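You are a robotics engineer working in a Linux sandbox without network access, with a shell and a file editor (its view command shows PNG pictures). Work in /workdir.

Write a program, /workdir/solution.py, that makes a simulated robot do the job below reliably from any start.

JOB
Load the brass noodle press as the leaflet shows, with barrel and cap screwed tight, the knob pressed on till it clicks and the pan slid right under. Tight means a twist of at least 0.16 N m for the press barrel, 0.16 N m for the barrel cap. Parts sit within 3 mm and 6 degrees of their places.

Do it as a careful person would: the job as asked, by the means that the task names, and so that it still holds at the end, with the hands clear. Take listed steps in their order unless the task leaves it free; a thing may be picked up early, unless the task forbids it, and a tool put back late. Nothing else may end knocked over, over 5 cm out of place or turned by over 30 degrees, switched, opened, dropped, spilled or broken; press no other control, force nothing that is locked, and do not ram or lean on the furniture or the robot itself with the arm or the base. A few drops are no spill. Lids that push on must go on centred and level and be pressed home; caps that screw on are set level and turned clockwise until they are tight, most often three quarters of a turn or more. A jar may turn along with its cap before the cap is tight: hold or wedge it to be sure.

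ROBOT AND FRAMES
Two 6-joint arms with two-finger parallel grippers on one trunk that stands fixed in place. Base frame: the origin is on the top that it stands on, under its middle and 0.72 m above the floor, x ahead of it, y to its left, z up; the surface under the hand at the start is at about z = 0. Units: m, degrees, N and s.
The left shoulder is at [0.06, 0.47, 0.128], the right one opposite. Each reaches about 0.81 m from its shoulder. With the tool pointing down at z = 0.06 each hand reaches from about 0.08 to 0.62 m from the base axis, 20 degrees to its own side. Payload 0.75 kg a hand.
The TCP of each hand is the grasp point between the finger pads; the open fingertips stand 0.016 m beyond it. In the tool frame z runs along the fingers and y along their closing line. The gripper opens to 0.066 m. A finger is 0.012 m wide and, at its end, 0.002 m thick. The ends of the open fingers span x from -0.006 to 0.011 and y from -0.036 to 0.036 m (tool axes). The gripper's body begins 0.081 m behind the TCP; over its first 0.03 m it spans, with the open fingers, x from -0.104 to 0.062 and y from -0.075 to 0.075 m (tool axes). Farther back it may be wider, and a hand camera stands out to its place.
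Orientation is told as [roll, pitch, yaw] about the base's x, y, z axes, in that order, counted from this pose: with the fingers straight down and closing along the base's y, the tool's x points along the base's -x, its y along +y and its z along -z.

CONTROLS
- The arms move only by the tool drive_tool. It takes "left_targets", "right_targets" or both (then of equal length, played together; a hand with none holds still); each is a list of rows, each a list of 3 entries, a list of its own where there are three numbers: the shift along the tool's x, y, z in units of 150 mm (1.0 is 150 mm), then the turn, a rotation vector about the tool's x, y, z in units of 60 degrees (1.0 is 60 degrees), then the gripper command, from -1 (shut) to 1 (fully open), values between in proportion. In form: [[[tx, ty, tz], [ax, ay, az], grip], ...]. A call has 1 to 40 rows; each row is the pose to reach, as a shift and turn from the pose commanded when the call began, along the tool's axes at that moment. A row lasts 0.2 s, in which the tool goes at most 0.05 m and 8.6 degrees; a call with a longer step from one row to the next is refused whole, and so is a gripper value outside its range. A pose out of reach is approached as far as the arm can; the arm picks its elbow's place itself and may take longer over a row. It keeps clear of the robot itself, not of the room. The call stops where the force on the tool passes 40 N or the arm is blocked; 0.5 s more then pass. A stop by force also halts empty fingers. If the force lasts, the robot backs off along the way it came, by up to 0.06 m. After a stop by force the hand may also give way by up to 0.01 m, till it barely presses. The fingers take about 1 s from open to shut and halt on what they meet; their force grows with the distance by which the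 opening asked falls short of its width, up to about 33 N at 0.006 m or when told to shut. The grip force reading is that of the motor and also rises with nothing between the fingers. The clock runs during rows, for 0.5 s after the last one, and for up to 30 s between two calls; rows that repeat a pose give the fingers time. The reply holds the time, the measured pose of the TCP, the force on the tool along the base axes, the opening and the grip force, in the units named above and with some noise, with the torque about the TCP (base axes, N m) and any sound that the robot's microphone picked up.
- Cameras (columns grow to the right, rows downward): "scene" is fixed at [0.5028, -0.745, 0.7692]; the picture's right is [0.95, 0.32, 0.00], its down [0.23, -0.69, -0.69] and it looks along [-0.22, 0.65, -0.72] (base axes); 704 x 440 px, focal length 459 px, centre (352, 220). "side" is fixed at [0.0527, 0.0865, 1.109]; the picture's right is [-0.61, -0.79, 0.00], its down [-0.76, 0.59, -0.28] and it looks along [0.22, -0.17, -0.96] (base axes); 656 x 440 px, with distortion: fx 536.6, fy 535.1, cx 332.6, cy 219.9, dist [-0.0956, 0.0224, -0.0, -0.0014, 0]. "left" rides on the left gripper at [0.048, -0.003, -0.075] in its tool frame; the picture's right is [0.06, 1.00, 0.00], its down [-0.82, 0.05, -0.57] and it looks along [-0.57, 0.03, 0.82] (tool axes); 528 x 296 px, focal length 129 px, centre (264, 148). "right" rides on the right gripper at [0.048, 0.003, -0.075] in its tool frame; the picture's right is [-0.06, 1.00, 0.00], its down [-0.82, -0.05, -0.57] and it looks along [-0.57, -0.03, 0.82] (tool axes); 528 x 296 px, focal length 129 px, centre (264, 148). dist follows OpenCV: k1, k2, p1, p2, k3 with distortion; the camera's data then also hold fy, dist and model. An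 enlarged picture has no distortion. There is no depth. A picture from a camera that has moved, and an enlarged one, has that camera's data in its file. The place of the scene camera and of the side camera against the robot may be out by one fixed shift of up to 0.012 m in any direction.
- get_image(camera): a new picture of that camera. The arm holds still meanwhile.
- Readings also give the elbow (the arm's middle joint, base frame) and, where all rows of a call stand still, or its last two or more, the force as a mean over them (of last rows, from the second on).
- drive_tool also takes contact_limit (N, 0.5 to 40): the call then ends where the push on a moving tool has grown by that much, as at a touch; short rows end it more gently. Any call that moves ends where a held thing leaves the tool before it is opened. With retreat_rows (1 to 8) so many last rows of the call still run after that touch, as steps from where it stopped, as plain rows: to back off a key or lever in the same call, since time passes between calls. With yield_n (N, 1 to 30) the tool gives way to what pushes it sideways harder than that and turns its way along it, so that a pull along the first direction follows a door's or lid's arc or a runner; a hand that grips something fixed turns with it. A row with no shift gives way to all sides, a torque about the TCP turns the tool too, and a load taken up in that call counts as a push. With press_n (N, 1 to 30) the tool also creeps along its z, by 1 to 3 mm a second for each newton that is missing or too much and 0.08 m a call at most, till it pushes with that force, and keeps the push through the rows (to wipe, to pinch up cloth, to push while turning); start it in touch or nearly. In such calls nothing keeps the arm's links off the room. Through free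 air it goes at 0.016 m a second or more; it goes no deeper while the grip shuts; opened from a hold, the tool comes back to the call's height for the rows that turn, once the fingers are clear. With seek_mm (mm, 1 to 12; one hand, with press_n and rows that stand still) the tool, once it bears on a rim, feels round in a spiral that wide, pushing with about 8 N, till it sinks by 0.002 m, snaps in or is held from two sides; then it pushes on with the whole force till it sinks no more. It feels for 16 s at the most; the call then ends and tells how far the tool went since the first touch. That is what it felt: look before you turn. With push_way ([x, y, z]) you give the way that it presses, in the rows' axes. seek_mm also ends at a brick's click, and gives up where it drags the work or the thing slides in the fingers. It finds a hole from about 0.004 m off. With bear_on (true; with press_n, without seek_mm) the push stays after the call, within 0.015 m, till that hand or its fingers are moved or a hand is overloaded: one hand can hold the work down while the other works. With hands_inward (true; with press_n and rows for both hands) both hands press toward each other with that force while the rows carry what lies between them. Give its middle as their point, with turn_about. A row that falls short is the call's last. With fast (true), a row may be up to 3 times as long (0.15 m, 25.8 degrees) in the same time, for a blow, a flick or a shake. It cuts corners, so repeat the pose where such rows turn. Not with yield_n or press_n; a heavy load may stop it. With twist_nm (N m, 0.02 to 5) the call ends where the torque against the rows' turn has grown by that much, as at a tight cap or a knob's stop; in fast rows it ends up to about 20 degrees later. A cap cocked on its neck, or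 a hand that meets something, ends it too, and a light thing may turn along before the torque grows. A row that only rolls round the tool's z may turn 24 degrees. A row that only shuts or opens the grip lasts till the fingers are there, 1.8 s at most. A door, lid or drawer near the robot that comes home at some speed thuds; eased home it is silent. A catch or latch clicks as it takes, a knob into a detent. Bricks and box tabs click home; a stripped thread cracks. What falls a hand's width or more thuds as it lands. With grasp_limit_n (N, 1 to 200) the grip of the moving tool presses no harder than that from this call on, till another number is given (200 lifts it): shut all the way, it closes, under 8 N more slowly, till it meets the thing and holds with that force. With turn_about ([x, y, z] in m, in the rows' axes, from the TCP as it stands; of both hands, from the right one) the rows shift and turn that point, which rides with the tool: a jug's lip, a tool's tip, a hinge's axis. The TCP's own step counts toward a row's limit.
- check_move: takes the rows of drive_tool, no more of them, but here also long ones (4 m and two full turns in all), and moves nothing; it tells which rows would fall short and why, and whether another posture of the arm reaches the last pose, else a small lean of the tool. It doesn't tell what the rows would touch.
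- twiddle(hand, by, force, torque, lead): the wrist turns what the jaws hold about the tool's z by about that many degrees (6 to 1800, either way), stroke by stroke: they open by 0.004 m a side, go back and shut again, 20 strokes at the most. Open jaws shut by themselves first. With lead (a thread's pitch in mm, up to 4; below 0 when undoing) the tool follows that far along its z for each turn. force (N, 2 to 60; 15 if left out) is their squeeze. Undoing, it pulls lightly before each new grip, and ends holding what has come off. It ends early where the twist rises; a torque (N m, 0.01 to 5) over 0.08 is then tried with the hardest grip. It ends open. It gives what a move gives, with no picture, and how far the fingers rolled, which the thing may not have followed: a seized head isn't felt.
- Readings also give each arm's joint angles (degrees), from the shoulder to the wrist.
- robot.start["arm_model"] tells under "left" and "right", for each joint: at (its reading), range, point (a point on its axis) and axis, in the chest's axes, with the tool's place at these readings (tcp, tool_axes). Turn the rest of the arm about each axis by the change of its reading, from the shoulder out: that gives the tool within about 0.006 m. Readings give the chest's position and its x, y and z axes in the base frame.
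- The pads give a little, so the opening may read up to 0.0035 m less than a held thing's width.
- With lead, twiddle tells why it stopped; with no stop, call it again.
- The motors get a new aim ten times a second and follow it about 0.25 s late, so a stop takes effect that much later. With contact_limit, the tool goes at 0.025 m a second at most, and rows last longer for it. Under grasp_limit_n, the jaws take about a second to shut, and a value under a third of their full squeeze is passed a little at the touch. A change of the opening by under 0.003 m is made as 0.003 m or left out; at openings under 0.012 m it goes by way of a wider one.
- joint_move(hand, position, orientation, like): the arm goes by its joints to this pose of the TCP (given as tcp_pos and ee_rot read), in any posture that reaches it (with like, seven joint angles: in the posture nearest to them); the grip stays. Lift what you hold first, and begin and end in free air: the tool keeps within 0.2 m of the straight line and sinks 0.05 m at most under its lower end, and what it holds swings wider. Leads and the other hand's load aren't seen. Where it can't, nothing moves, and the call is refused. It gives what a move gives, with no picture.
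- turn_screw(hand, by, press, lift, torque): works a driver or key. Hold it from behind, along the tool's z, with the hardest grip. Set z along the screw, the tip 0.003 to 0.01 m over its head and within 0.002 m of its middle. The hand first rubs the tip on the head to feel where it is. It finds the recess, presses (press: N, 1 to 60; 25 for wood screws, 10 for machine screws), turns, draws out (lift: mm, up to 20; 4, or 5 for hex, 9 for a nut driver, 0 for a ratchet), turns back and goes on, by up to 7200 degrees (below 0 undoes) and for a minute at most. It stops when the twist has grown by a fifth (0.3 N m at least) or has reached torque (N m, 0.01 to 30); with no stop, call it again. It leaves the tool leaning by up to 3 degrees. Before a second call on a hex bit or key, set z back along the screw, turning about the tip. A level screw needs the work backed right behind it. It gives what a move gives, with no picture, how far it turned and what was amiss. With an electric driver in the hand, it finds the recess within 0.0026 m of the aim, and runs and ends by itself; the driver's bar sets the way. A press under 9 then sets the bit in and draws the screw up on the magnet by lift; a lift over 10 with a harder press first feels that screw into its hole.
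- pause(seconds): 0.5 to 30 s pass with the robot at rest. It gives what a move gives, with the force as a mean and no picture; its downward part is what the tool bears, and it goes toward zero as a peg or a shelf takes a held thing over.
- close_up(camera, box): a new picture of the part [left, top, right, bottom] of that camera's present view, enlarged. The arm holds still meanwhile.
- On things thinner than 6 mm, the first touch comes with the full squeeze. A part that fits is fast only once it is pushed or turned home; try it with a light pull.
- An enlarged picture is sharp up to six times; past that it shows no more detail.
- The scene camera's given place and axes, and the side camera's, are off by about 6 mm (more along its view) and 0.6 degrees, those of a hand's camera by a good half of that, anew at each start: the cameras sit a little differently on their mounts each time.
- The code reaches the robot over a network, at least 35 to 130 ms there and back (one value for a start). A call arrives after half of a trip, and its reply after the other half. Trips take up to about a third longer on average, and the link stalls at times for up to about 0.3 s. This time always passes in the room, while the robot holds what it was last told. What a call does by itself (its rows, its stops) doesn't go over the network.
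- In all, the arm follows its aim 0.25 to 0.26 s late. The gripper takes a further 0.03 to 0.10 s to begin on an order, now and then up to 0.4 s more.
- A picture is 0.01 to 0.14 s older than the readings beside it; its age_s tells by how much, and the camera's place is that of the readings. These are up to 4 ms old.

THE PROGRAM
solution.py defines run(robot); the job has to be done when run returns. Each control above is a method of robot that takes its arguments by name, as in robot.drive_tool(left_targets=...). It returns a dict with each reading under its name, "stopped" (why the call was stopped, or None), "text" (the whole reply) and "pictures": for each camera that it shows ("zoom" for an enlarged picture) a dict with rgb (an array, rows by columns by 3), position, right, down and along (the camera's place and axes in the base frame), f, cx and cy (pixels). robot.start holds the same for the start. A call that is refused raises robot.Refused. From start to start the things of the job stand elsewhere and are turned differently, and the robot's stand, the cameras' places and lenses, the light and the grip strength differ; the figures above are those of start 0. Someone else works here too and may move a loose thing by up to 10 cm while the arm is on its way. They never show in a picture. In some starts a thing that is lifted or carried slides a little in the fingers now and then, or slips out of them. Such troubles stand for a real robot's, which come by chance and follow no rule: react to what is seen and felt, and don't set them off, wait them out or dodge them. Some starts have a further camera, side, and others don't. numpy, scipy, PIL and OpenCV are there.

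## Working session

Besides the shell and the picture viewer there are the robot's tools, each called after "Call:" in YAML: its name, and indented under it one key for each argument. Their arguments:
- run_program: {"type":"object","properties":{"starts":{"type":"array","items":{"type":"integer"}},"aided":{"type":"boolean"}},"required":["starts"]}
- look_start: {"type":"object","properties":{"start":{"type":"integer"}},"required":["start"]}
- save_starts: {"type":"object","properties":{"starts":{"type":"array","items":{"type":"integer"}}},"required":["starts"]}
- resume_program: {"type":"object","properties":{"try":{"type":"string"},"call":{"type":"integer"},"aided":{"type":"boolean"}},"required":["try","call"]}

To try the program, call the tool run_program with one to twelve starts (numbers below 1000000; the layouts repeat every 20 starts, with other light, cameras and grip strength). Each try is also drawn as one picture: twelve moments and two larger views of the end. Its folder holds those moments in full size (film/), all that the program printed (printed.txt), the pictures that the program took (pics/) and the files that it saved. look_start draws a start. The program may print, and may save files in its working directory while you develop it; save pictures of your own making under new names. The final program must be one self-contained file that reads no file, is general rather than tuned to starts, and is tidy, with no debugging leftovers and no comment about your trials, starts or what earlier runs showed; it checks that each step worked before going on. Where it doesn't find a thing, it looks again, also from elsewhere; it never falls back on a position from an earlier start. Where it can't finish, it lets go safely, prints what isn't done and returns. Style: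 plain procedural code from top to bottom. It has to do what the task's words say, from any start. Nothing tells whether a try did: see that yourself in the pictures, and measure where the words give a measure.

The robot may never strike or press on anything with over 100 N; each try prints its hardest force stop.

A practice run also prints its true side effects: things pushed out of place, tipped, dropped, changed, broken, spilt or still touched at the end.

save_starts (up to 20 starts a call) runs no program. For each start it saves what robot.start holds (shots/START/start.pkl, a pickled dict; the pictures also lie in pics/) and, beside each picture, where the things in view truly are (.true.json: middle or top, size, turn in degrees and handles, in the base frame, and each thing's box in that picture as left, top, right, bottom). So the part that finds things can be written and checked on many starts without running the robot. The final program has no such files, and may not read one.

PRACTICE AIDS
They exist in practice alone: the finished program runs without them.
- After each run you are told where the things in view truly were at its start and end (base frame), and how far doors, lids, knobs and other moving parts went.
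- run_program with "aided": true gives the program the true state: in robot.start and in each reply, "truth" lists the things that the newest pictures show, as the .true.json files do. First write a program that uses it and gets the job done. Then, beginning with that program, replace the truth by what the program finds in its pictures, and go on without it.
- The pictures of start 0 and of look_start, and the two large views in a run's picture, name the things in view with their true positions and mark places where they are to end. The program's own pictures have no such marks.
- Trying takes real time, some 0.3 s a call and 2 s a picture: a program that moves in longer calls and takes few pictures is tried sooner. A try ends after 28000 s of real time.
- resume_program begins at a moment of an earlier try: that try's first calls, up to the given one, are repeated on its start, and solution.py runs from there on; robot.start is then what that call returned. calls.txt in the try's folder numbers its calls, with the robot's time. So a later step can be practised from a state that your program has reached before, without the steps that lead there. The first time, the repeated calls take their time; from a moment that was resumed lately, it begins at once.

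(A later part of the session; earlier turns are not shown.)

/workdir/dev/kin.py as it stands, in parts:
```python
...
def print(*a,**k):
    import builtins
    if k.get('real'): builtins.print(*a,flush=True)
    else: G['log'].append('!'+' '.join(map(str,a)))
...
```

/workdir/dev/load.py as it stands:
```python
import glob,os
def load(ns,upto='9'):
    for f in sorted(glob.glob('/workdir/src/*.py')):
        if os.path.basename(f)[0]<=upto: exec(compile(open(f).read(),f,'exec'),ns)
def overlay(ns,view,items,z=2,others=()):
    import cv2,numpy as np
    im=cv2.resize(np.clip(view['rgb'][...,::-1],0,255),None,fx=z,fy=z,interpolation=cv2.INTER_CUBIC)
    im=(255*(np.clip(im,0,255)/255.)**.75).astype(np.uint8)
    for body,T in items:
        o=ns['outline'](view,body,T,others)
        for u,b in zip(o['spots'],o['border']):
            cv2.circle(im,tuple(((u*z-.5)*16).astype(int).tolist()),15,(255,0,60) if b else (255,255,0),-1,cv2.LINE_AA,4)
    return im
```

```bash
cd /workdir && cat dev/hooks.py dev/dbg.py dev/whole.py dev/ed.py dev/lg.sh dev/kin.py; cat dev/t10.py dev/t11.py; nproc; ls runs | tail
```

```text
# ================= development hooks (not part of the final program)
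import os as _os, pickle as _pickle, sys as _sys, time as _time, copy as _copy
_sys.path.insert(0, '/workdir/dev')
from load import overlay as _overlay
np.set_printoptions(precision=2, suppress=True, linewidth=200)
_state = dict(calls=0, clock=0.0, n=0, truth={}, views=[])

class _Robot:
    def __init__(self, robot): self._r = robot; self.start = robot.start; self.Refused = robot.Refused; _note(robot.start)
    def __getattr__(self, name):
        f = getattr(self._r, name)
        def g(**k):
            _state['calls'] += 1
            r = f(**k); _note(r)
            if r.get('stopped') or 'heard' in r['text'].lower() or 'sound' in r['text'].lower() or name in ('twiddle',) or 'press_n' in k:
                say('  <%s> %s' % (name, _short(r)))
            return r
        return g
def _short(r):
    return ' | '.join(l for l in r['text'].split('\n') if not l.startswith(('left_', 'right_', 'chest', 'clock', 'truth')))[:600] + ' stopped=%s' % r.get('stopped')
def _note(r):
    _state['clock'] = r.get('clock', _state['clock'])
    for t in r.get('truth') or []: _state['truth'][t['name']] = t
def say(*a):
    with open('log.txt', 'a') as f: print('[%d %.0fs]' % (_state['calls'], _state['clock']), *a, file=f)
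def snap(view, items, tag, others=()):
    _state['n'] += 1
    im = _overlay(globals(), view, items, 2 if view['size'][0] < 600 else 1.5, others)
    cv2.imwrite('ov_%03d_%s.jpg' % (_state['n'], tag.replace(' ', '_')), im, [cv2.IMWRITE_JPEG_QUALITY, 88])
def slim(view):
    return dict(view, rgb=view['rgb'].astype(np.float16), maps={})
def checkpoint(world, tag):
    w = dict(world, robot=None, arms={h: dict(a, robot=None) for h, a in world['arms'].items()})
    start = {k: v for k, v in world['robot'].start.items()}
    _pickle.dump((w, _state['calls'], start), open('ck_%s.pkl' % tag.replace(' ', '_'), 'wb')); say('checkpoint', tag)
def restore(robot, path):
    w, _state['calls'], robot.start = _pickle.load(open(path, 'rb'))
    w['robot'] = robot
    for a in w['arms'].values(): a['robot'] = robot
    return w
_fit=fit
_tag=[None]
def fit(views,body,pose,spread,reach,others=(),pivot=None):
    f=_fit(views,body,pose,spread,reach,others,pivot)
    if _tag[0]:
        name=[n for n in SHAPES if SHAPES[n] is body]
        name=name[0] if name else 'work'
        m=np.zeros(3) if name in SHAPES else apply(inv(pose),pivot[:3,3]) if pivot is not None else RING
        say(' fit',name,'%.2f n%d'%(f['score'],f['count']),'moved',(apply(f['pose'],m)-apply(pose,m))*1000,to_vector(f['pose']@inv(pose))[3:]/DEG,'sd',np.sqrt(np.diag(np.linalg.inv(f['known'])))*np.r_[[1000]*3,[1/DEG]*3])
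        if _tag[0]>1:
            for v in views: snap(v,[(body,f['pose'])],name,others)
    return f
_steer=steer
def steer(arm,move,point):
    r=_steer(arm,move,point)
    if _tag[0] and _goal[0] is not None:
        g=_goal[0]; say('   steer',np.array(move)*1000,'->',(apply(true_tool(arm),point)-apply(g,point))*1000,'rot',to_vector(true_tool(arm)@inv(g))[3:]/DEG,'Fz %.0f'%r[arm['hand']+'_ft_force'][2])
    return r
_creep=creep; _goal=[None]
def creep(arm,goal,point,*a,**k):
    _goal[0]=goal if _verbose[0] else None; n=_state['calls']; m0=(apply(true_tool(arm),point)-apply(goal,point))*1000
    r=_creep(arm,goal,point,*a,**k)
    say('  creep',m0,'->',(apply(true_tool(arm),point)-apply(goal,point))*1000,'rot',to_vector(true_tool(arm)@inv(goal))[3:]/DEG,'in',_state['calls']-n,'elbow %.0f'%(true_joints(arm)[2]/DEG))
    return r
_verbose=[0]
_plan=plan
def plan(world,name,poses):
    t=_time.process_time(); arm,kind,rest=_plan(world,name,poses)
    say('PLAN',name,arm['hand'],kind,TILTS[kind%len(TILTS)]/DEG,None if rest is None else (rest[:3,3],lean_of(rest)/DEG),'%.1fs'%(_time.process_time()-t))
    return arm,kind,rest
_drive=drive
def drive(arm,commands,**k):
    r=_drive(arm,commands,**k)
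    if _verbose[0]>1 and arm['held']:
        P=inv(_world[0]['things']['stand'])@true_tool(arm)@arm['held'][1]
        say('   at',P[:3,3]*1000,to_vector(P)[3:]/DEG,r[arm['hand']+'_ft_force'])
    return r
_world=[None]
# ---- whole-run harness
import builtins as _bi, collections as _col, traceback as _tb
_NAMES={"die cup":"die cup","dough":"pandan dough","barrel":"press barrel","piston":"piston","cap":"barrel cap","knob":"push knob","pan":"catch pan"}
_ring=_col.deque(maxlen=10)
_fit2=fit
def fit(views,body,pose,spread,reach,others=(),pivot=None):
    f=_fit2(views,body,pose,spread,reach,others,pivot)
    name=[n for n in SHAPES if SHAPES[n] is body]
    _ring.append((views[:3],body,f['pose'],others,'%d_%s_%02d'%(_state['calls'],name[0] if name else 'work',100*f['score'])))
    return f
def _dump():
    for views,body,pose,others,tag in list(_ring):
        if 'work' in tag and len(views)==1 and len(body['faces'])>600 and _ring[-1][4]!=tag and not tag.startswith(str(_state['calls']-2)): continue
        for v in views: snap(v,[(body,pose)],tag,others)
    _ring.clear()
def print(*a,**k):
    _bi.print(*a,**k)
    if 'file' not in k:
        say('PRINT',*a)
        if 'loaded' not in str(a): _dump()
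def _truth(name):
    t=_state['truth'].get(_NAMES[name]); return t and (t['centre'],t.get('tilt'),t.get('yaw'))
_fit_part=fit_part
def fit_part(world,name,actions):
    if name in world['fitted']: return
    _world[0]=world; _tag[0]=_TAG
    say('=====',name,'cpu %.0f'%_time.process_time())
    _fit_part(world,name,actions)
    say('DONE',name,'truth',_truth(name)); checkpoint(world,name)
_inspect=inspect
def inspect(world,arm,name,seat):
    r=_inspect(world,arm,name,seat); say('INSPECT',name,r[0]*1000,'%.1f'%(r[1]/DEG),'truth',_truth(name)); return r
_grasp=grasp
def grasp(world,arm,name):
    P=world['things'][name]; m=middle_of(name) if name!='pan' else [-0.024,0,0.02]
    try: _grasp(world,arm,name)
    finally: say('GRASP',name,arm['hand'],'opening %.1f'%(arm['opening']*1000),'est',(inv(world['things']['stand'])@P@shift(*m))[:3,3]*1000,'truth',_truth(name),'tilt %.0f'%(lean_of(true_tool(arm)@DOWN)/DEG))
_roll=roll; _tw=[]
def roll(arm,angle):
    t=_roll(arm,angle)
    if arm['asked']==0: _tw.append((angle,t))
    elif _tw: say('  stroke %.0f deg, twist max %.2f last'%(sum(a for a,_ in _tw)/DEG,max(t for _,t in _tw)),np.array([t for _,t in _tw[-5:]])); _tw.clear()
    return t
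_push=push
def push(arm,joints,force,*a):
    r=_push(arm,joints,force,*a); say('  push',force,'read',r[arm['hand']+'_ft_force'],r.get('heard')); return r
_survey=survey; _gb=get_bearings; _nw=new_world
def survey(world,names):
    if _RESUME and len(names)>5: return
    _tag[0]=0; _survey(world,names); _tag[0]=_TAG
    say('SURVEY',{n:(np.round(apply(world['things'][n],middle_of(n))*1000).tolist(),round(lean_of(world['things'][n])/DEG)) if n in world['things'] else None for n in names},'stand',world['things']['stand'][:2,3]*1000)
    if len(names)>5: checkpoint(world,'survey')
def get_bearings(world):
    if not _RESUME: _gb(world); checkpoint(world,'bearings')
def new_world(robot):
    return restore(robot,_RESUME) if _RESUME else _nw(robot)
_RESUME=None; _TAG=1
_run=run
def run(robot):
    try: _run(_Robot(robot))
    except Exception:
        say(_tb.format_exc()); _dump(); raise
    say('END cpu %.0f'%_time.process_time())
def sub(path,a,b,n=1):
    path='/workdir/src/'+path if not path.startswith('/') else path
    s=open(path).read(); assert s.count(a)>=1,(path,a)
    assert n==0 or s.count(a)==1,('not unique',path,a)
    open(path,'w').write(s.replace(a,b))
def redef(path,name,text):
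    import re
    path='/workdir/src/'+path
    s=open(path).read()
    m=re.search(r'^def %s\(.*?(?=^\S|\Z)'%name,s,re.S|re.M)
    m=re.compile(r'^def %s\(.*?\n(?=\n\n\S|\Z)'%name,re.S|re.M).search(s); assert m,name
    new=text.strip('\n')+'\n' if text.strip() else ''
    s=s[:m.start()]+new+(s[m.end():] if new else s[m.end():].lstrip('\n'))
    open(path,'w').write(s)
#!/bin/bash
# usage: lg.sh run from_call to_call [all]
f=$(ls -d /workdir/runs/$1*)/log.txt
awk -v a=$2 -v b=$3 '{n=substr($1,2)+0; if (n>=a && n<=b) print}' $f | if [ -z "$4" ]; then grep -v "fit work\|push \[0. 0. 0.\]\|checkpoint"; else cat; fi | sed -E 's/ sd \[.*//; s/ +/ /g; s/np.float64//g' | cut -c1-${W:-170}
"""Kinematic stand-in: perfect arms, perfect sight. usage: kin.py layouts [steps] [seed]"""
from data import *
load(globals())
import copy
STANDS={}
def layout(s):
    s=s%20; d=glob.glob(f'/workdir/runs/01[012]_start{STARTS[s]}')[0]
    w,n,start=pickle.load(open(d+'/ck_bearings.pkl','rb'))
    V,things,truth=pickle.load(open(d+'/views.pkl','rb'))
    for f in glob.glob(f'/workdir/shots/{s}/pics/*.true.json'):
        for t in json.load(open(f))['things']: truth.setdefault(t['name'],t)
    S=things['stand']; xs=np.array([.18,.28,.33,.38]); ys=np.array([-.05,0,.05,.1])
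    w['things']={n:true_pose(n,truth[t]) for n,t in NAMES.items() if t in truth}
    w['things']['stand']=shift(xs[np.argmin(abs(xs-S[0,3]))],ys[np.argmin(abs(ys-S[1,3]))],0)
    w['fitted']=[]; w['sounds']=[]
    for a in w['arms'].values(): a['gripped']=0; a['drift']=np.zeros(6); a['sounds']=w['sounds']
    return w
import os
if not os.path.exists('/workdir/dev/layouts.pkl'): pickle.dump([layout(s) for s in range(20)],open('/workdir/dev/layouts.pkl','wb'))
LAY=pickle.load(open('/workdir/dev/layouts.pkl','rb'))
class R:
    class Refused(Exception): pass
G=dict(world=None,name=None,log=[],min=(1,''),slack=(9,''),truth={},phase='')
def lead(arm,joints,way): return np.zeros(6)
FRICTION=np.zeros(6)
import inspect as _insp
def drive(arm,commands,**k):
    w=G['world']; J=np.array(commands)+arm['offsets']
    stack=[f.function for f in _insp.stack(0)[1:6]]
    who='/'.join(s for s in stack if s not in('follow','go_straight','<module>','main','fit_part'))
    skip=[G['name']]+(['piston','cap'] if 'hold_rod' in stack or 'leave_rod' in stack else [])
    if 'travel' in stack: skip=[]
    c=clearance(w,arm,J,hand_balls(min(arm['opening'],OPEN)),skip).min()
    if c<G['min'][0]: G['min']=(c,who)
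    sl=slack(arm,J).min()
    if sl<G['slack'][0] and 'roll' not in stack: G['slack']=(sl,who)
    arm['read']=arm['command']=np.array(commands[-1])
    if arm['asked']>0: arm['opening']=arm['asked']
    elif not arm['held']: arm['opening']=GRIPS['piston' if 'hold_rod' in stack else G['name']][1]-0.001
    return {'stopped':None,arm['hand']+'_moment':np.zeros(3),'heard':None}
def push(arm,joints,force,stride=0.02):
    if force[2]<-25: G['world']['sounds'].append('snap')
    return dict(heard='snap' if force[2]<-25 else None)
def reset_command(arm): arm['command']=arm['read']
def roll(arm,angle):
    drive(arm,[arm['command']+np.eye(6)[5]*angle]); G['turned']=G.get('turned',0)+(angle if arm['asked']==0 else 0)
    if G['turned']>1080*DEG and arm['asked']==0: G['turned']=0; return 0.6
    return 0.1
def refit(*a): pass
def see_load(*a): return True
def hand_error(*a): return np.eye(4)
def aim(world,arm,pose): return tool_for(arm,pose,true_tool(arm))
def views_of_work(*a,**k): return []
def fit(views,body,pose,*a,**k): return dict(pose=pose,score=0.8,count=100)
def survey(world,names):
    for n in names: world['things'][n]=G['truth'][n]
_plan=plan
def plan(world,name,way):
    t=time.process_time(); arm,kind,rest=_plan(world,name,way)
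    g=grips(name)[kind][0]
    G['log'].append('%s%.0f%s'%(arm['hand'][0],lean_of(g@DOWN)/DEG*np.sign((g[:3,X]@[0,0,1])+1e-9),'' if rest is None else '>(%.2f,%.2f,%.0f)'%(*rest[:2,3],lean_of(rest)/DEG))); return arm,kind,rest
_grasp=grasp
def grasp(world,arm,name):
    G['truth'][name]=world['things'][name]; _grasp(world,arm,name)
    if name=='pan': G['log'].append('g%s%.0f@%.0f'%(arm['hand'][0],lean_of(true_tool(arm)@DOWN)/DEG,(inv(world['things']['stand'])@G['truth'][name])[0,3]*1000))
def print(*a,**k):
    import builtins
    if k.get('real'): builtins.print(*a,flush=True)
    else: G['log'].append('!'+' '.join(map(str,a)))
def main(s,only=None,change=None):
    w=copy.deepcopy(LAY[s]); w['robot']=R; G['world']=w
    if change: change(w)
    G['truth']=dict(w['things']); out=[]; ok=True
    for a in w['arms'].values(): a['command']=a['read']
    for name,actions in STEPS:
        if only and name not in only:
            if PARTS.index(name)<max(map(PARTS.index,only)): w['things'][name]=on_axis(w,HEIGHTS[name][2]); w['fitted'].append(name)
            continue
        G.update(name=name,log=[],min=(1,''),slack=(9,''))
        try: fit_part(w,name,actions)
        except Setback as e: G['log'].append('FAILED'); ok=False
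        out.append('%s[%s]'%(name[:3],' '.join(G['log']))+(' gap %.0f %s'%(G['min'][0]*1000,G['min'][1]) if G['min'][0]<0.0005 else '')+(' slack %.0f %s'%(G['slack'][0]/DEG,G['slack'][1]) if G['slack'][0]<-1*DEG else ''))
        if not ok: break
    else:
        try:
            for a in w['arms'].values(): park(w,a)
        except Setback as e: out.append('PARK '+str(e))
    print(s,w['things']['stand'][:2,3],' '.join(out),real=1)
    return w
if __name__=='__main__':
    for s in eval(sys.argv[1]): main(s,sys.argv[2].split(',') if len(sys.argv)>2 else None)
import kin
from kin import *
_travel=kin.travel; cases=[]
def travel(world,arm,goal):
    try: return _travel(world,arm,goal)
    except Setback as e:
        if 'free' in str(e):
            first,last=true_joints(arm),joints_for(arm,goal); b=arm_balls(arm)
            path=first+np.linspace(0,1,11)[:,None]*(last-first)
            print(first/DEG,last/DEG,clearance(world,arm,path,b)*1000,real=1)
            cases.append((copy.deepcopy(dict(world,robot=None)),arm['hand'],goal)); raise KeyboardInterrupt
        raise
kin.travel=travel
for s,n in [(1,'pan'),(3,'cap'),(3,'pan'),(16,'pan'),(18,'pan'),(19,'pan')]:
    try: main(s,[n])
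    except KeyboardInterrupt: pass
pickle.dump(cases,open('cases.pkl','wb'))
from kin import *
for w,hand,goal in pickle.load(open('cases.pkl','rb')):
    arm=w['arms'][hand]; ends=np.array([true_joints(arm),joints_for(arm,goal)])
    for wide in (0.025,0.016,0.01):
        t=time.time(); r=find_route(w,arm,ends,wide); print(wide,'%.1fs'%(time.time()-t),None if r is None else tool_at(arm,r)[:,:3,3].round(2).tolist(),real=1)
2
029_start2
030_start2
031_start2
032_start2
033_start2
034_start42
035_start40
035_start41
035_start43
035_start44
```

View /workdir/start0/pics/000_scene.png

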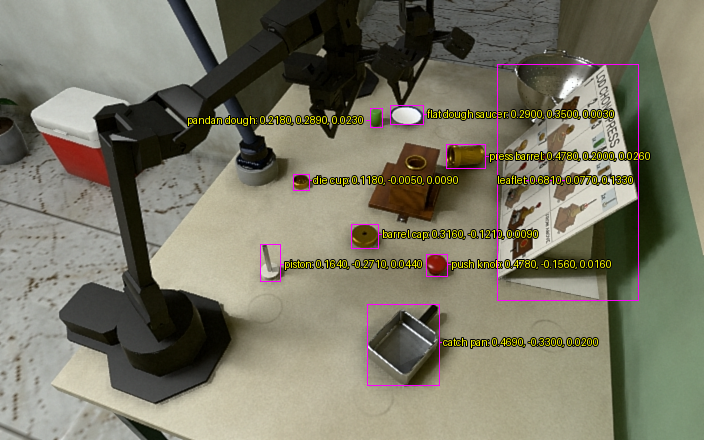

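```bash
cd /workdir && grep -n "PRINT\|GRASP\|SURVEY\|DONE\|PLAN" runs/035_start41/log.txt | cut -c1-260; grep -n "PRINT" runs/034_start42/log.txt runs/035_start4[034]/log.txt | cut -c1-200; ls runs/035_start41 | head -50
```

```text
2:[52 64s] SURVEY {'leaflet': ([457.0, -55.0, 134.0], 30), 'colander': ([466.0, 383.0, 62.0], 0), 'barrel': ([310.0, 53.0, 25.0], 95), 'cap': ([22.0, -203.0, 9.0], 0), 'die cup': ([183.0, 199.0, 8.0], 0), 'knob': ([138.0, -244.0, 16.0], 0), 'dough': ([37.0, -8
5:[52 64s] PLAN die cup left 13 7.499999999999999 None 1.1s
13:[70 94s] GRASP die cup left opening 36.0 est [  3.46 250.13   9.06] truth ([0.183, 0.201, 0.009], 0, 156.0) tilt 7
16:[73 98s] PRINT Trying again: the die cup slipped out of the fingers.
19:[101 126s] SURVEY {'die cup': ([169.0, 153.0, 8.0], 0)} stand [178.5  -53.12]
20:[101 126s] PLAN die cup left 13 7.499999999999999 None 1.2s
28:[119 142s] GRASP die cup left opening 37.0 est [ -9.82 203.63   9.25] truth ([0.171, 0.155, 0.009], 0, 148.0) tilt 8
50:[149 163s] DONE die cup truth ([0.18, -0.051, 0.099], 0, 135.0)
53:[149 163s] PLAN dough left 13 7.499999999999999 None 1.3s
61:[169 183s] GRASP dough left opening 26.9 est [-141.87  -33.61   22.35] truth ([0.038, -0.082, 0.023], 0, -101.0) tilt 7
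83:[201 205s] DONE dough truth ([0.181, -0.049, 0.116], 0, -88.0)
86:[201 205s] PLAN barrel left 19 52.5 None 0.6s
94:[225 230s] GRASP barrel left opening 45.2 est [131.09 106.48  27.33] truth ([0.311, 0.057, 0.026], 95, 91.0) tilt 42
145:[390 381s] DONE barrel truth ([0.18, -0.05, 0.13], 0, 72.0)
148:[390 381s] PLAN piston right 14 14.999999999999998 None 1.1s
156:[411 399s] GRASP piston right opening 8.7 est [-55.78 131.75  45.24] truth ([0.121, 0.083, 0.044], 0, 42.0) tilt 15
178:[446 423s] DONE piston truth ([0.18, -0.05, 0.182], 0, 28.0)
181:[446 423s] PLAN cap right 13 7.499999999999999 None 1.0s
189:[465 440s] GRASP cap right opening 52.6 est [-153.85 -152.07   12.66] truth ([0.023, -0.2, 0.009], 0, 177.0) tilt 7
240:[653 598s] DONE cap truth ([0.18, -0.05, 0.169], 0, 150.0)
243:[653 598s] PLAN knob right 13 7.499999999999999 None 0.8s
251:[671 614s] GRASP knob right opening 40.5 est [ -40.13 -190.81   17.78] truth ([0.138, -0.241, 0.016], 0, 57.0) tilt 6
294:[725 664s] DONE knob truth ([0.18, -0.049, 0.23], 0, 63.0)
297:[725 664s] PLAN pan right 15 22.5 None 0.2s
300:[729 670s] PRINT Trying again: the pan is not where it was.
303:[757 699s] SURVEY {'pan': ([407.0, -388.0, 19.0], 0)} stand [178.5  -53.12]
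304:[757 699s] PLAN pan right 14 14.999999999999998 None 0.1s
312:[780 721s] GRASP pan right opening 13.4 est [ 228.97 -314.15   20.52] truth ([0.408, -0.37, 0.02], 0, 180.0) tilt 6
314:[782 723s] PRINT Trying again: the right arm has no free way.
317:[789 738s] PRINT Trying again: the right arm has no free way.
320:[796 753s] PRINT Trying again: the right arm has no free way.
323:[803 767s] PRINT Trying again: the right arm has no free way.
326:[810 779s] PRINT Giving up: the pan could not be fitted. Not done: pan
runs/034_start42/log.txt:42:[106 134s] PRINT Trying again: the dough is not where it was.
runs/034_start42/log.txt:360:[777 727s] PRINT Trying again: the pan jams between the legs.
runs/034_start42/log.txt:416:[869 787s] PRINT Trying again: the pan jams between the legs.
runs/034_start42/log.txt:479:[985 870s] PRINT Trying again: the pan lies 2.4 mm off its place.
runs/034_start42/log.txt:505:[1029 906s] PRINT The press is loaded.
runs/035_start40/log.txt:148:[357 327s] PRINT Trying again: the barrel sits 3.4 mm and 0.1 degrees off its place.
runs/035_start40/log.txt:163:[390 359s] PRINT Trying again: the barrel slipped out of the fingers.
runs/035_start40/log.txt:167:[458 425s] PRINT Trying again: the barrel is nowhere to be seen.
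runs/035_start40/log.txt:171:[526 505s] PRINT Trying again: the barrel is nowhere to be seen.
runs/035_start40/log.txt:175:[594 589s] PRINT Trying again: the barrel is nowhere to be seen.
runs/035_start40/log.txt:178:[602 609s] PRINT Giving up: the barrel could not be fitted. Not done: barrel, piston, cap, knob, pan
runs/035_start43/log.txt:32:[99 113s] PRINT Trying again: the die cup does not show in the fingers.
runs/035_start43/log.txt:52:[129 135s] PRINT Trying again: the die cup does not show in the fingers.
runs/035_start43/log.txt:72:[160 159s] PRINT Trying again: the die cup does not show in the fingers.
runs/035_start43/log.txt:106:[204 196s] PRINT Trying again: the dough is not where it was.
runs/035_start43/log.txt:228:[518 472s] PRINT Trying again: the fingers missed the piston.
runs/035_start43/log.txt:241:[567 524s] PRINT Trying again: the fingers missed the piston.
runs/035_start43/log.txt:248:[599 562s] PRINT Trying again: the piston is not where it was.
runs/035_start43/log.txt:255:[631 600s] PRINT Trying again: the piston is not where it was.
runs/035_start43/log.txt:262:[663 639s] PRINT Trying again: the piston is not where it was.
runs/035_start43/log.txt:265:[671 650s] PRINT Giving up: the piston could not be fitted. Not done: piston, cap, knob, pan
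runs/035_start44/log.txt:8:[56 84s] PRINT Trying again: the die cup is not where it was.
runs/035_start44/log.txt:343:[778 705s] PRINT The press is loaded.
calls.txt
ck_barrel.pkl
ck_bearings.pkl
ck_cap.pkl
ck_die_cup.pkl
ck_dough.pkl
ck_knob.pkl
ck_piston.pkl
ck_survey.pkl
film
film.png
log.txt
ov_001_52_piston_19.jpg
ov_002_52_piston_19.jpg
ov_003_52_piston_19.jpg
ov_004_52_piston_27.jpg
ov_005_52_piston_11.jpg
ov_006_52_piston_11.jpg
ov_007_52_piston_07.jpg
ov_008_52_piston_07.jpg
ov_009_52_piston_07.jpg
ov_010_52_piston_15.jpg
ov_011_52_piston_15.jpg
ov_012_52_piston_15.jpg
ov_013_54_die_cup_74.jpg
ov_014_56_die_cup_83.jpg
ov_015_60_die_cup_76.jpg
ov_016_65_die_cup_74.jpg
ov_017_72_work_74.jpg
ov_018_713_work_82.jpg
ov_019_713_work_82.jpg
ov_020_713_work_82.jpg
ov_021_725_knob_72.jpg
ov_022_725_knob_72.jpg
ov_023_725_knob_72.jpg
ov_024_725_knob_71.jpg
ov_025_725_knob_71.jpg
ov_026_725_knob_71.jpg
ov_027_727_pan_79.jpg
ov_028_729_pan_05.jpg
ov_029_757_pan_49.jpg
ov_030_757_pan_49.jpg
ov_031_757_pan_49.jpg
ov_032_757_pan_45.jpg
ov_033_757_pan_45.jpg
ov_034_757_pan_45.jpg
ov_035_757_pan_34.jpg
ov_036_757_pan_34.jpg
ov_037_757_pan_34.jpg
ov_038_757_pan_56.jpg
```

```bash
cd /workdir && dev/lg.sh 035_start41 60 110; sed -n 60,100p runs/035_start41/calls.txt | cut -c1-150; cat dev/data.py dev/t7.py
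```

```text
[60 86s] fit die cup 0.76 n101 moved [-0.08 0.16 0.39] [0.02 0.01 1.78]
[64 89s] creep [ 0.83 1.25 12.51] -> [-0.58 -0.36 -0.01] rot [ 0.06 -0.2 -1.79] in 4 elbow 133
[65 89s] fit die cup 0.75 n100 moved [-0.13 -0.33 0.15] [-0.01 -0.03 2.04]
[69 92s] creep [-0.43 -0.03 7.84] -> [-0.45 -0.32 -0.57] rot [ 0.17 -0.13 -3.84] in 4 elbow 134
[70 94s] GRASP die cup left opening 36.0 est [ 3.46 250.13 9.06] truth ([0.183, 0.201, 0.009], 0, 156.0) tilt 7
[73 98s] <drive_tool> left joints allow a turn about the tool's z of: [170.0, -170.0] | stopped in row 6 (left hand): the held thing left the tool; the commanded pose is 
[73 98s] PRINT Trying again: the die cup slipped out of the fingers.
[101 126s] SURVEY {'die cup': ([169.0, 153.0, 8.0], 0)} stand [178.5 -53.12]
[101 126s] PLAN die cup left 13 7.499999999999999 None 1.2s
[103 130s] fit die cup 0.72 n98 moved [-0.54 -0.57 -0.03] [ 0.11 0.01 -0.74]
[105 132s] fit die cup 0.77 n98 moved [-0.3 -0.03 0.61] [ 0.02 -0.09 0.06]
[108 134s] creep [-1.08 2.33 14.16] -> [0.01 0.36 0.5 ] rot [-0.38 -0.2 -0.21] in 3 elbow 125
[109 134s] fit die cup 0.73 n100 moved [-0.09 -0.24 0.31] [0.01 0.1 1.96]
60 85.7 s close_up
61 86.5 s drive_tool
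62 87.3 s drive_tool
63 88.1 s drive_tool
64 88.8 s drive_tool
65 88.9 s close_up
66 89.7 s drive_tool
67 90.5 s drive_tool
68 91.2 s drive_tool
69 92.0 s drive_tool
70 93.8 s drive_tool
71 95.8 s drive_tool
72 95.9 s close_up
73 98.2 s drive_tool
74 99.4 s drive_tool
75 100.8 s drive_tool
76 102.8 s drive_tool
77 103.5 s joint_move
78 104.5 s drive_tool
79 105.5 s drive_tool
80 107.8 s drive_tool
81 108.6 s joint_move
82 108.7 s close_up
83 108.7 s close_up
84 108.8 s close_up
85 108.9 s close_up
86 109.0 s close_up
87 109.0 s close_up
88 111.3 s drive_tool
89 111.3 s close_up
90 111.4 s close_up
91 113.1 s drive_tool
92 113.2 s close_up
93 113.2 s close_up
94 116.9 s drive_tool
95 120.2 s drive_tool
96 120.2 s close_up
97 120.3 s close_up
98 121.9 s drive_tool
99 122.0 s close_up
100 122.0 s close_up
import sys,pickle,glob,time,json
sys.path.insert(0,'/workdir/dev')
from load import *; from mont import mont
load(globals())
np.set_printoptions(precision=2,suppress=True,linewidth=200)
NAMES={'die cup':'die cup','dough':'pandan dough','barrel':'press barrel','piston':'piston','cap':'barrel cap','knob':'push knob','pan':'catch pan','leaflet':'leaflet','colander':'colander','saucer':'flat dough saucer'}
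def survey_data(s):
    d=glob.glob(f'/workdir/runs/01[012]_start{s}')[0]
    views,things,truth=pickle.load(open(d+'/views.pkl','rb'))
    for f in glob.glob(f'/workdir/shots/{s%20}/pics/*.true.json'):
        for t in json.load(open(f))['things']: truth.setdefault(t['name'],t)
    return [dict(v,rgb=v['rgb'].astype(np.float32),tag=c) for c,v in views],things,truth
STARTS=[20,21,2]+list(range(23,40))
def true_pose(name,t):
    c=np.array(t['centre']); yaw=t['yaw']*DEG; H={'die cup':.017,'dough':.045,'barrel':.08,'piston':.088,'cap':.0164,'knob':.031,'saucer':.006,'colander':.125}
    if name=='pan': return shift(c[0],c[1],c[2]-.02)@turn(Z,yaw+np.pi/2)@shift(.024,0,0)
    if name=='leaflet': return shift(c[0],c[1],0)@turn(Z,yaw+np.pi/2)@shift(-.0965,0,0)@turn(Y,30*DEG)
    return shift(*c)@turn(Z,yaw)@turn(Y,t['tilt']*DEG)@shift(0,0,-H[name]/2)
_sd=survey_data
def survey_data(s):
    V,things,truth=_sd(s)
    d=glob.glob(f'/workdir/runs/01[012]_start{s}')[0]
    w=pickle.load(open(d+'/ck_bearings.pkl','rb'))[0]; w['things']=things
    for v in V: v['covers']=v['covers']+(robot_covers(w) if v['tag'] not in SIDE else robot_covers(w,w['arms'][v['tag']]))
    return V,w,{n:true_pose(n,truth[t]) for n,t in NAMES.items() if t in truth}
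from data import *
ims=[];lab=[]
which=sys.argv[1]; starts=list(map(int,sys.argv[2:])) or STARTS
for s in starts:
    V,w,truth=survey_data(s); out=[]; t0=time.time()
    if which=='noside': V=[v for v in V if v['tag']!='side']
    if which=='hands': V=[v for v in V if v['tag'] in SIDE]
    for name in ('leaflet','colander','barrel','cap','die cup','knob','dough','saucer','pan','piston'):
        f=search(w,V,name,LEANS[name][:2 if name=='dough' else 1])
        if f['merit']==0: out.append(name[:4]+' NONE'); continue
        T=f['pose']; e=a=0
        if name in truth:
            e=norm(apply(T,middle_of(name))-apply(truth[name],middle_of(name)))*1000
            a=np.arccos(np.clip(T[:3,2]@truth[name][:3,2] if name not in('pan','leaflet') else T[:3,1]@truth[name][:3,1],-1,1))/DEG
        bad=e>14 or a>8
        out.append('%s %.2f/%.2f'%(name[:4],f['match'],f['score'])+(' BAD %.0f %.0f'%(e,a) if bad else ''))
        if f['merit']>.3: w['things'][name]=T
        if bad:
            v=max(V,key=lambda v:len(outline(v,SHAPES[name],T)['spots'])); ims.append(overlay(globals(),v,[(SHAPES[name],T)])); lab.append(f'{s} {name}')
    print(s,' '.join(out),'%.0fs'%(time.time()-t0),flush=True)
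if ims: mont(ims[:12],3,'dev/a.png',640,lab[:12])
```

```bash
cd /workdir && python3 - <<'E'
import json,glob
for s in range(20):
    T={}
    for f in glob.glob(f'shots/{s}/pics/*.true.json'):
        for t in json.load(open(f))['things']: T.setdefault(t['name'],t)
    print(s,[ (n[:8],T[n]['centre'][2],T[n].get('tilt')) for n in T if n not in('leaflet','colander')], len(glob.glob(f'shots/{s}/pics/*side*.png')))
E
grep -n "push \[" runs/035_start44/log.txt | head -20; cat dev/load.py
```

```text
0 [('die cup', 0.009, 0), ('pandan d', 0.023, 0), ('piston', 0.044, 0), ('catch pa', 0.02, 0), ('press ba', 0.026, 95), ('barrel c', 0.009, 0), ('push kno', 0.016, 0), ('flat dou', 0.003, 0)] 1
1 [('die cup', 0.009, 0), ('pandan d', 0.023, 0), ('piston', 0.044, 0), ('catch pa', 0.02, 0), ('press ba', 0.026, 95), ('barrel c', 0.009, 0), ('push kno', 0.016, 0), ('flat dou', 0.003, 0)] 1
2 [('die cup', 0.009, 0), ('pandan d', 0.023, 0), ('piston', 0.044, 0), ('catch pa', 0.02, 0), ('press ba', 0.026, 95), ('barrel c', 0.009, 0), ('push kno', 0.016, 0), ('flat dou', 0.003, 0)] 1
3 [('die cup', 0.009, 0), ('pandan d', 0.023, 0), ('piston', 0.044, 0), ('catch pa', 0.02, 0), ('press ba', 0.026, 95), ('barrel c', 0.009, 0), ('push kno', 0.016, 0), ('flat dou', 0.003, 0)] 1
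4 [('die cup', 0.009, 0), ('pandan d', 0.023, 0), ('piston', 0.044, 0), ('catch pa', 0.02, 0), ('press ba', 0.026, 95), ('barrel c', 0.009, 0), ('push kno', 0.016, 0), ('flat dou', 0.003, 0)] 1
5 [('die cup', 0.009, 0), ('pandan d', 0.023, 0), ('piston', 0.044, 0), ('catch pa', 0.02, 0), ('press ba', 0.026, 95), ('barrel c', 0.009, 0), ('push kno', 0.016, 0), ('flat dou', 0.003, 0)] 1
6 [('die cup', 0.009, 0), ('pandan d', 0.023, 0), ('piston', 0.044, 0), ('catch pa', 0.02, 0), ('press ba', 0.026, 95), ('barrel c', 0.009, 0), ('push kno', 0.016, 0), ('flat dou', 0.003, 0)] 1
7 [('die cup', 0.009, 0), ('pandan d', 0.023, 0), ('piston', 0.044, 0), ('catch pa', 0.02, 0), ('press ba', 0.026, 95), ('barrel c', 0.009, 0), ('push kno', 0.016, 0), ('flat dou', 0.003, 0)] 1
8 [('die cup', 0.009, 0), ('pandan d', 0.023, 0), ('piston', 0.044, 0), ('catch pa', 0.02, 0), ('press ba', 0.026, 95), ('barrel c', 0.009, 0), ('push kno', 0.016, 0), ('flat dou', 0.003, 0)] 1
9 [('die cup', 0.009, 0), ('pandan d', 0.029, 0), ('piston', 0.044, 0), ('catch pa', 0.02, 0), ('press ba', 0.026, 95), ('barrel c', 0.009, 0), ('push kno', 0.016, 0), ('flat dou', 0.003, 0)] 1
10 [('die cup', 0.009, 0), ('pandan d', 0.015, 90), ('piston', 0.044, 0), ('catch pa', 0.02, 0), ('press ba', 0.026, 95), ('barrel c', 0.009, 0), ('push kno', 0.016, 0), ('flat dou', 0.003, 0)] 1
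11 [('die cup', 0.009, 0), ('pandan d', 0.023, 0), ('piston', 0.044, 0), ('catch pa', 0.02, 0), ('press ba', 0.026, 95), ('barrel c', 0.009, 0), ('push kno', 0.016, 0), ('flat dou', 0.003, 0)] 1
12 [('die cup', 0.009, 0), ('pandan d', 0.023, 0), ('piston', 0.044, 0), ('catch pa', 0.02, 0), ('press ba', 0.026, 95), ('barrel c', 0.009, 0), ('push kno', 0.016, 0), ('flat dou', 0.003, 0)] 1
13 [('die cup', 0.009, 0), ('pandan d', 0.023, 0), ('piston', 0.044, 0), ('catch pa', 0.02, 0), ('press ba', 0.026, 95), ('barrel c', 0.009, 0), ('push kno', 0.016, 0), ('flat dou', 0.003, 0)] 1
14 [('die cup', 0.009, 0), ('pandan d', 0.023, 0), ('piston', 0.044, 0), ('catch pa', 0.02, 0), ('press ba', 0.026, 95), ('barrel c', 0.009, 0), ('push kno', 0.016, 0), ('flat dou', 0.003, 0)] 1
15 [('die cup', 0.009, 0), ('pandan d', 0.023, 0), ('piston', 0.044, 0), ('catch pa', 0.02, 0), ('press ba', 0.026, 95), ('barrel c', 0.009, 0), ('push kno', 0.016, 0), ('flat dou', 0.003, 0)] 1
16 [('die cup', 0.009, 0), ('pandan d', 0.023, 0), ('piston', 0.044, 0), ('catch pa', 0.02, 0), ('press ba', 0.026, 95), ('barrel c', 0.009, 0), ('push kno', 0.016, 0), ('flat dou', 0.003, 0)] 1
17 [('die cup', 0.009, 0), ('pandan d', 0.023, 0), ('piston', 0.044, 0), ('catch pa', 0.02, 0), ('press ba', 0.026, 95), ('barrel c', 0.009, 0), ('push kno', 0.016, 0), ('flat dou', 0.003, 0)] 1
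18 [('die cup', 0.009, 0), ('pandan d', 0.023, 0), ('piston', 0.044, 0), ('catch pa', 0.02, 0), ('press ba', 0.026, 95), ('barrel c', 0.009, 0), ('push kno', 0.016, 0), ('flat dou', 0.003, 0)] 1
19 [('die cup', 0.009, 0), ('pandan d', 0.023, 0), ('piston', 0.044, 0), ('catch pa', 0.02, 0), ('press ba', 0.026, 95), ('barrel c', 0.009, 0), ('push kno', 0.016, 0), ('flat dou', 0.003, 0)] 1
9:[57 86s]   push [0. 0. 0.] read [-2.7, -0.1, -3.4] None
10:[61 91s]   push [0. 0. 0.] read [0.4, -2.7, -0.5] None
265:[647 602s]   push [  0   0 -14] read [6.0, 7.2, 14.9] None
270:[651 604s]   push [  0   0 -18] read [5.7, 8.3, 18.8] None
276:[655 606s]   push [  0   0 -22] read [4.8, 5.9, 18.0] snap
277:[656 607s]   push [0. 0. 0.] read [6.4, 8.3, 6.3] None
278:[659 611s]   push [0. 0. 0.] read [-3.6, 1.7, -0.4] None
import glob,os
def load(ns,upto='9'):
    for f in sorted(glob.glob('/workdir/src/*.py')):
        if os.path.basename(f)[0]<=upto: exec(compile(open(f).read(),f,'exec'),ns)
def overlay(ns,view,items,z=2,others=()):
    import cv2,numpy as np
    im=cv2.resize(np.clip(view['rgb'][...,::-1],0,255),None,fx=z,fy=z,interpolation=cv2.INTER_CUBIC)
    im=(255*(np.clip(im,0,255)/255.)**.75).astype(np.uint8)
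    for body,T in items:
        o=ns['outline'](view,body,T,others)
        for u,b in zip(o['spots'],o['border']):
            cv2.circle(im,tuple(((u*z-.5)*16).astype(int).tolist()),15,(255,0,60) if b else (255,255,0),-1,cv2.LINE_AA,4)
    return im
```

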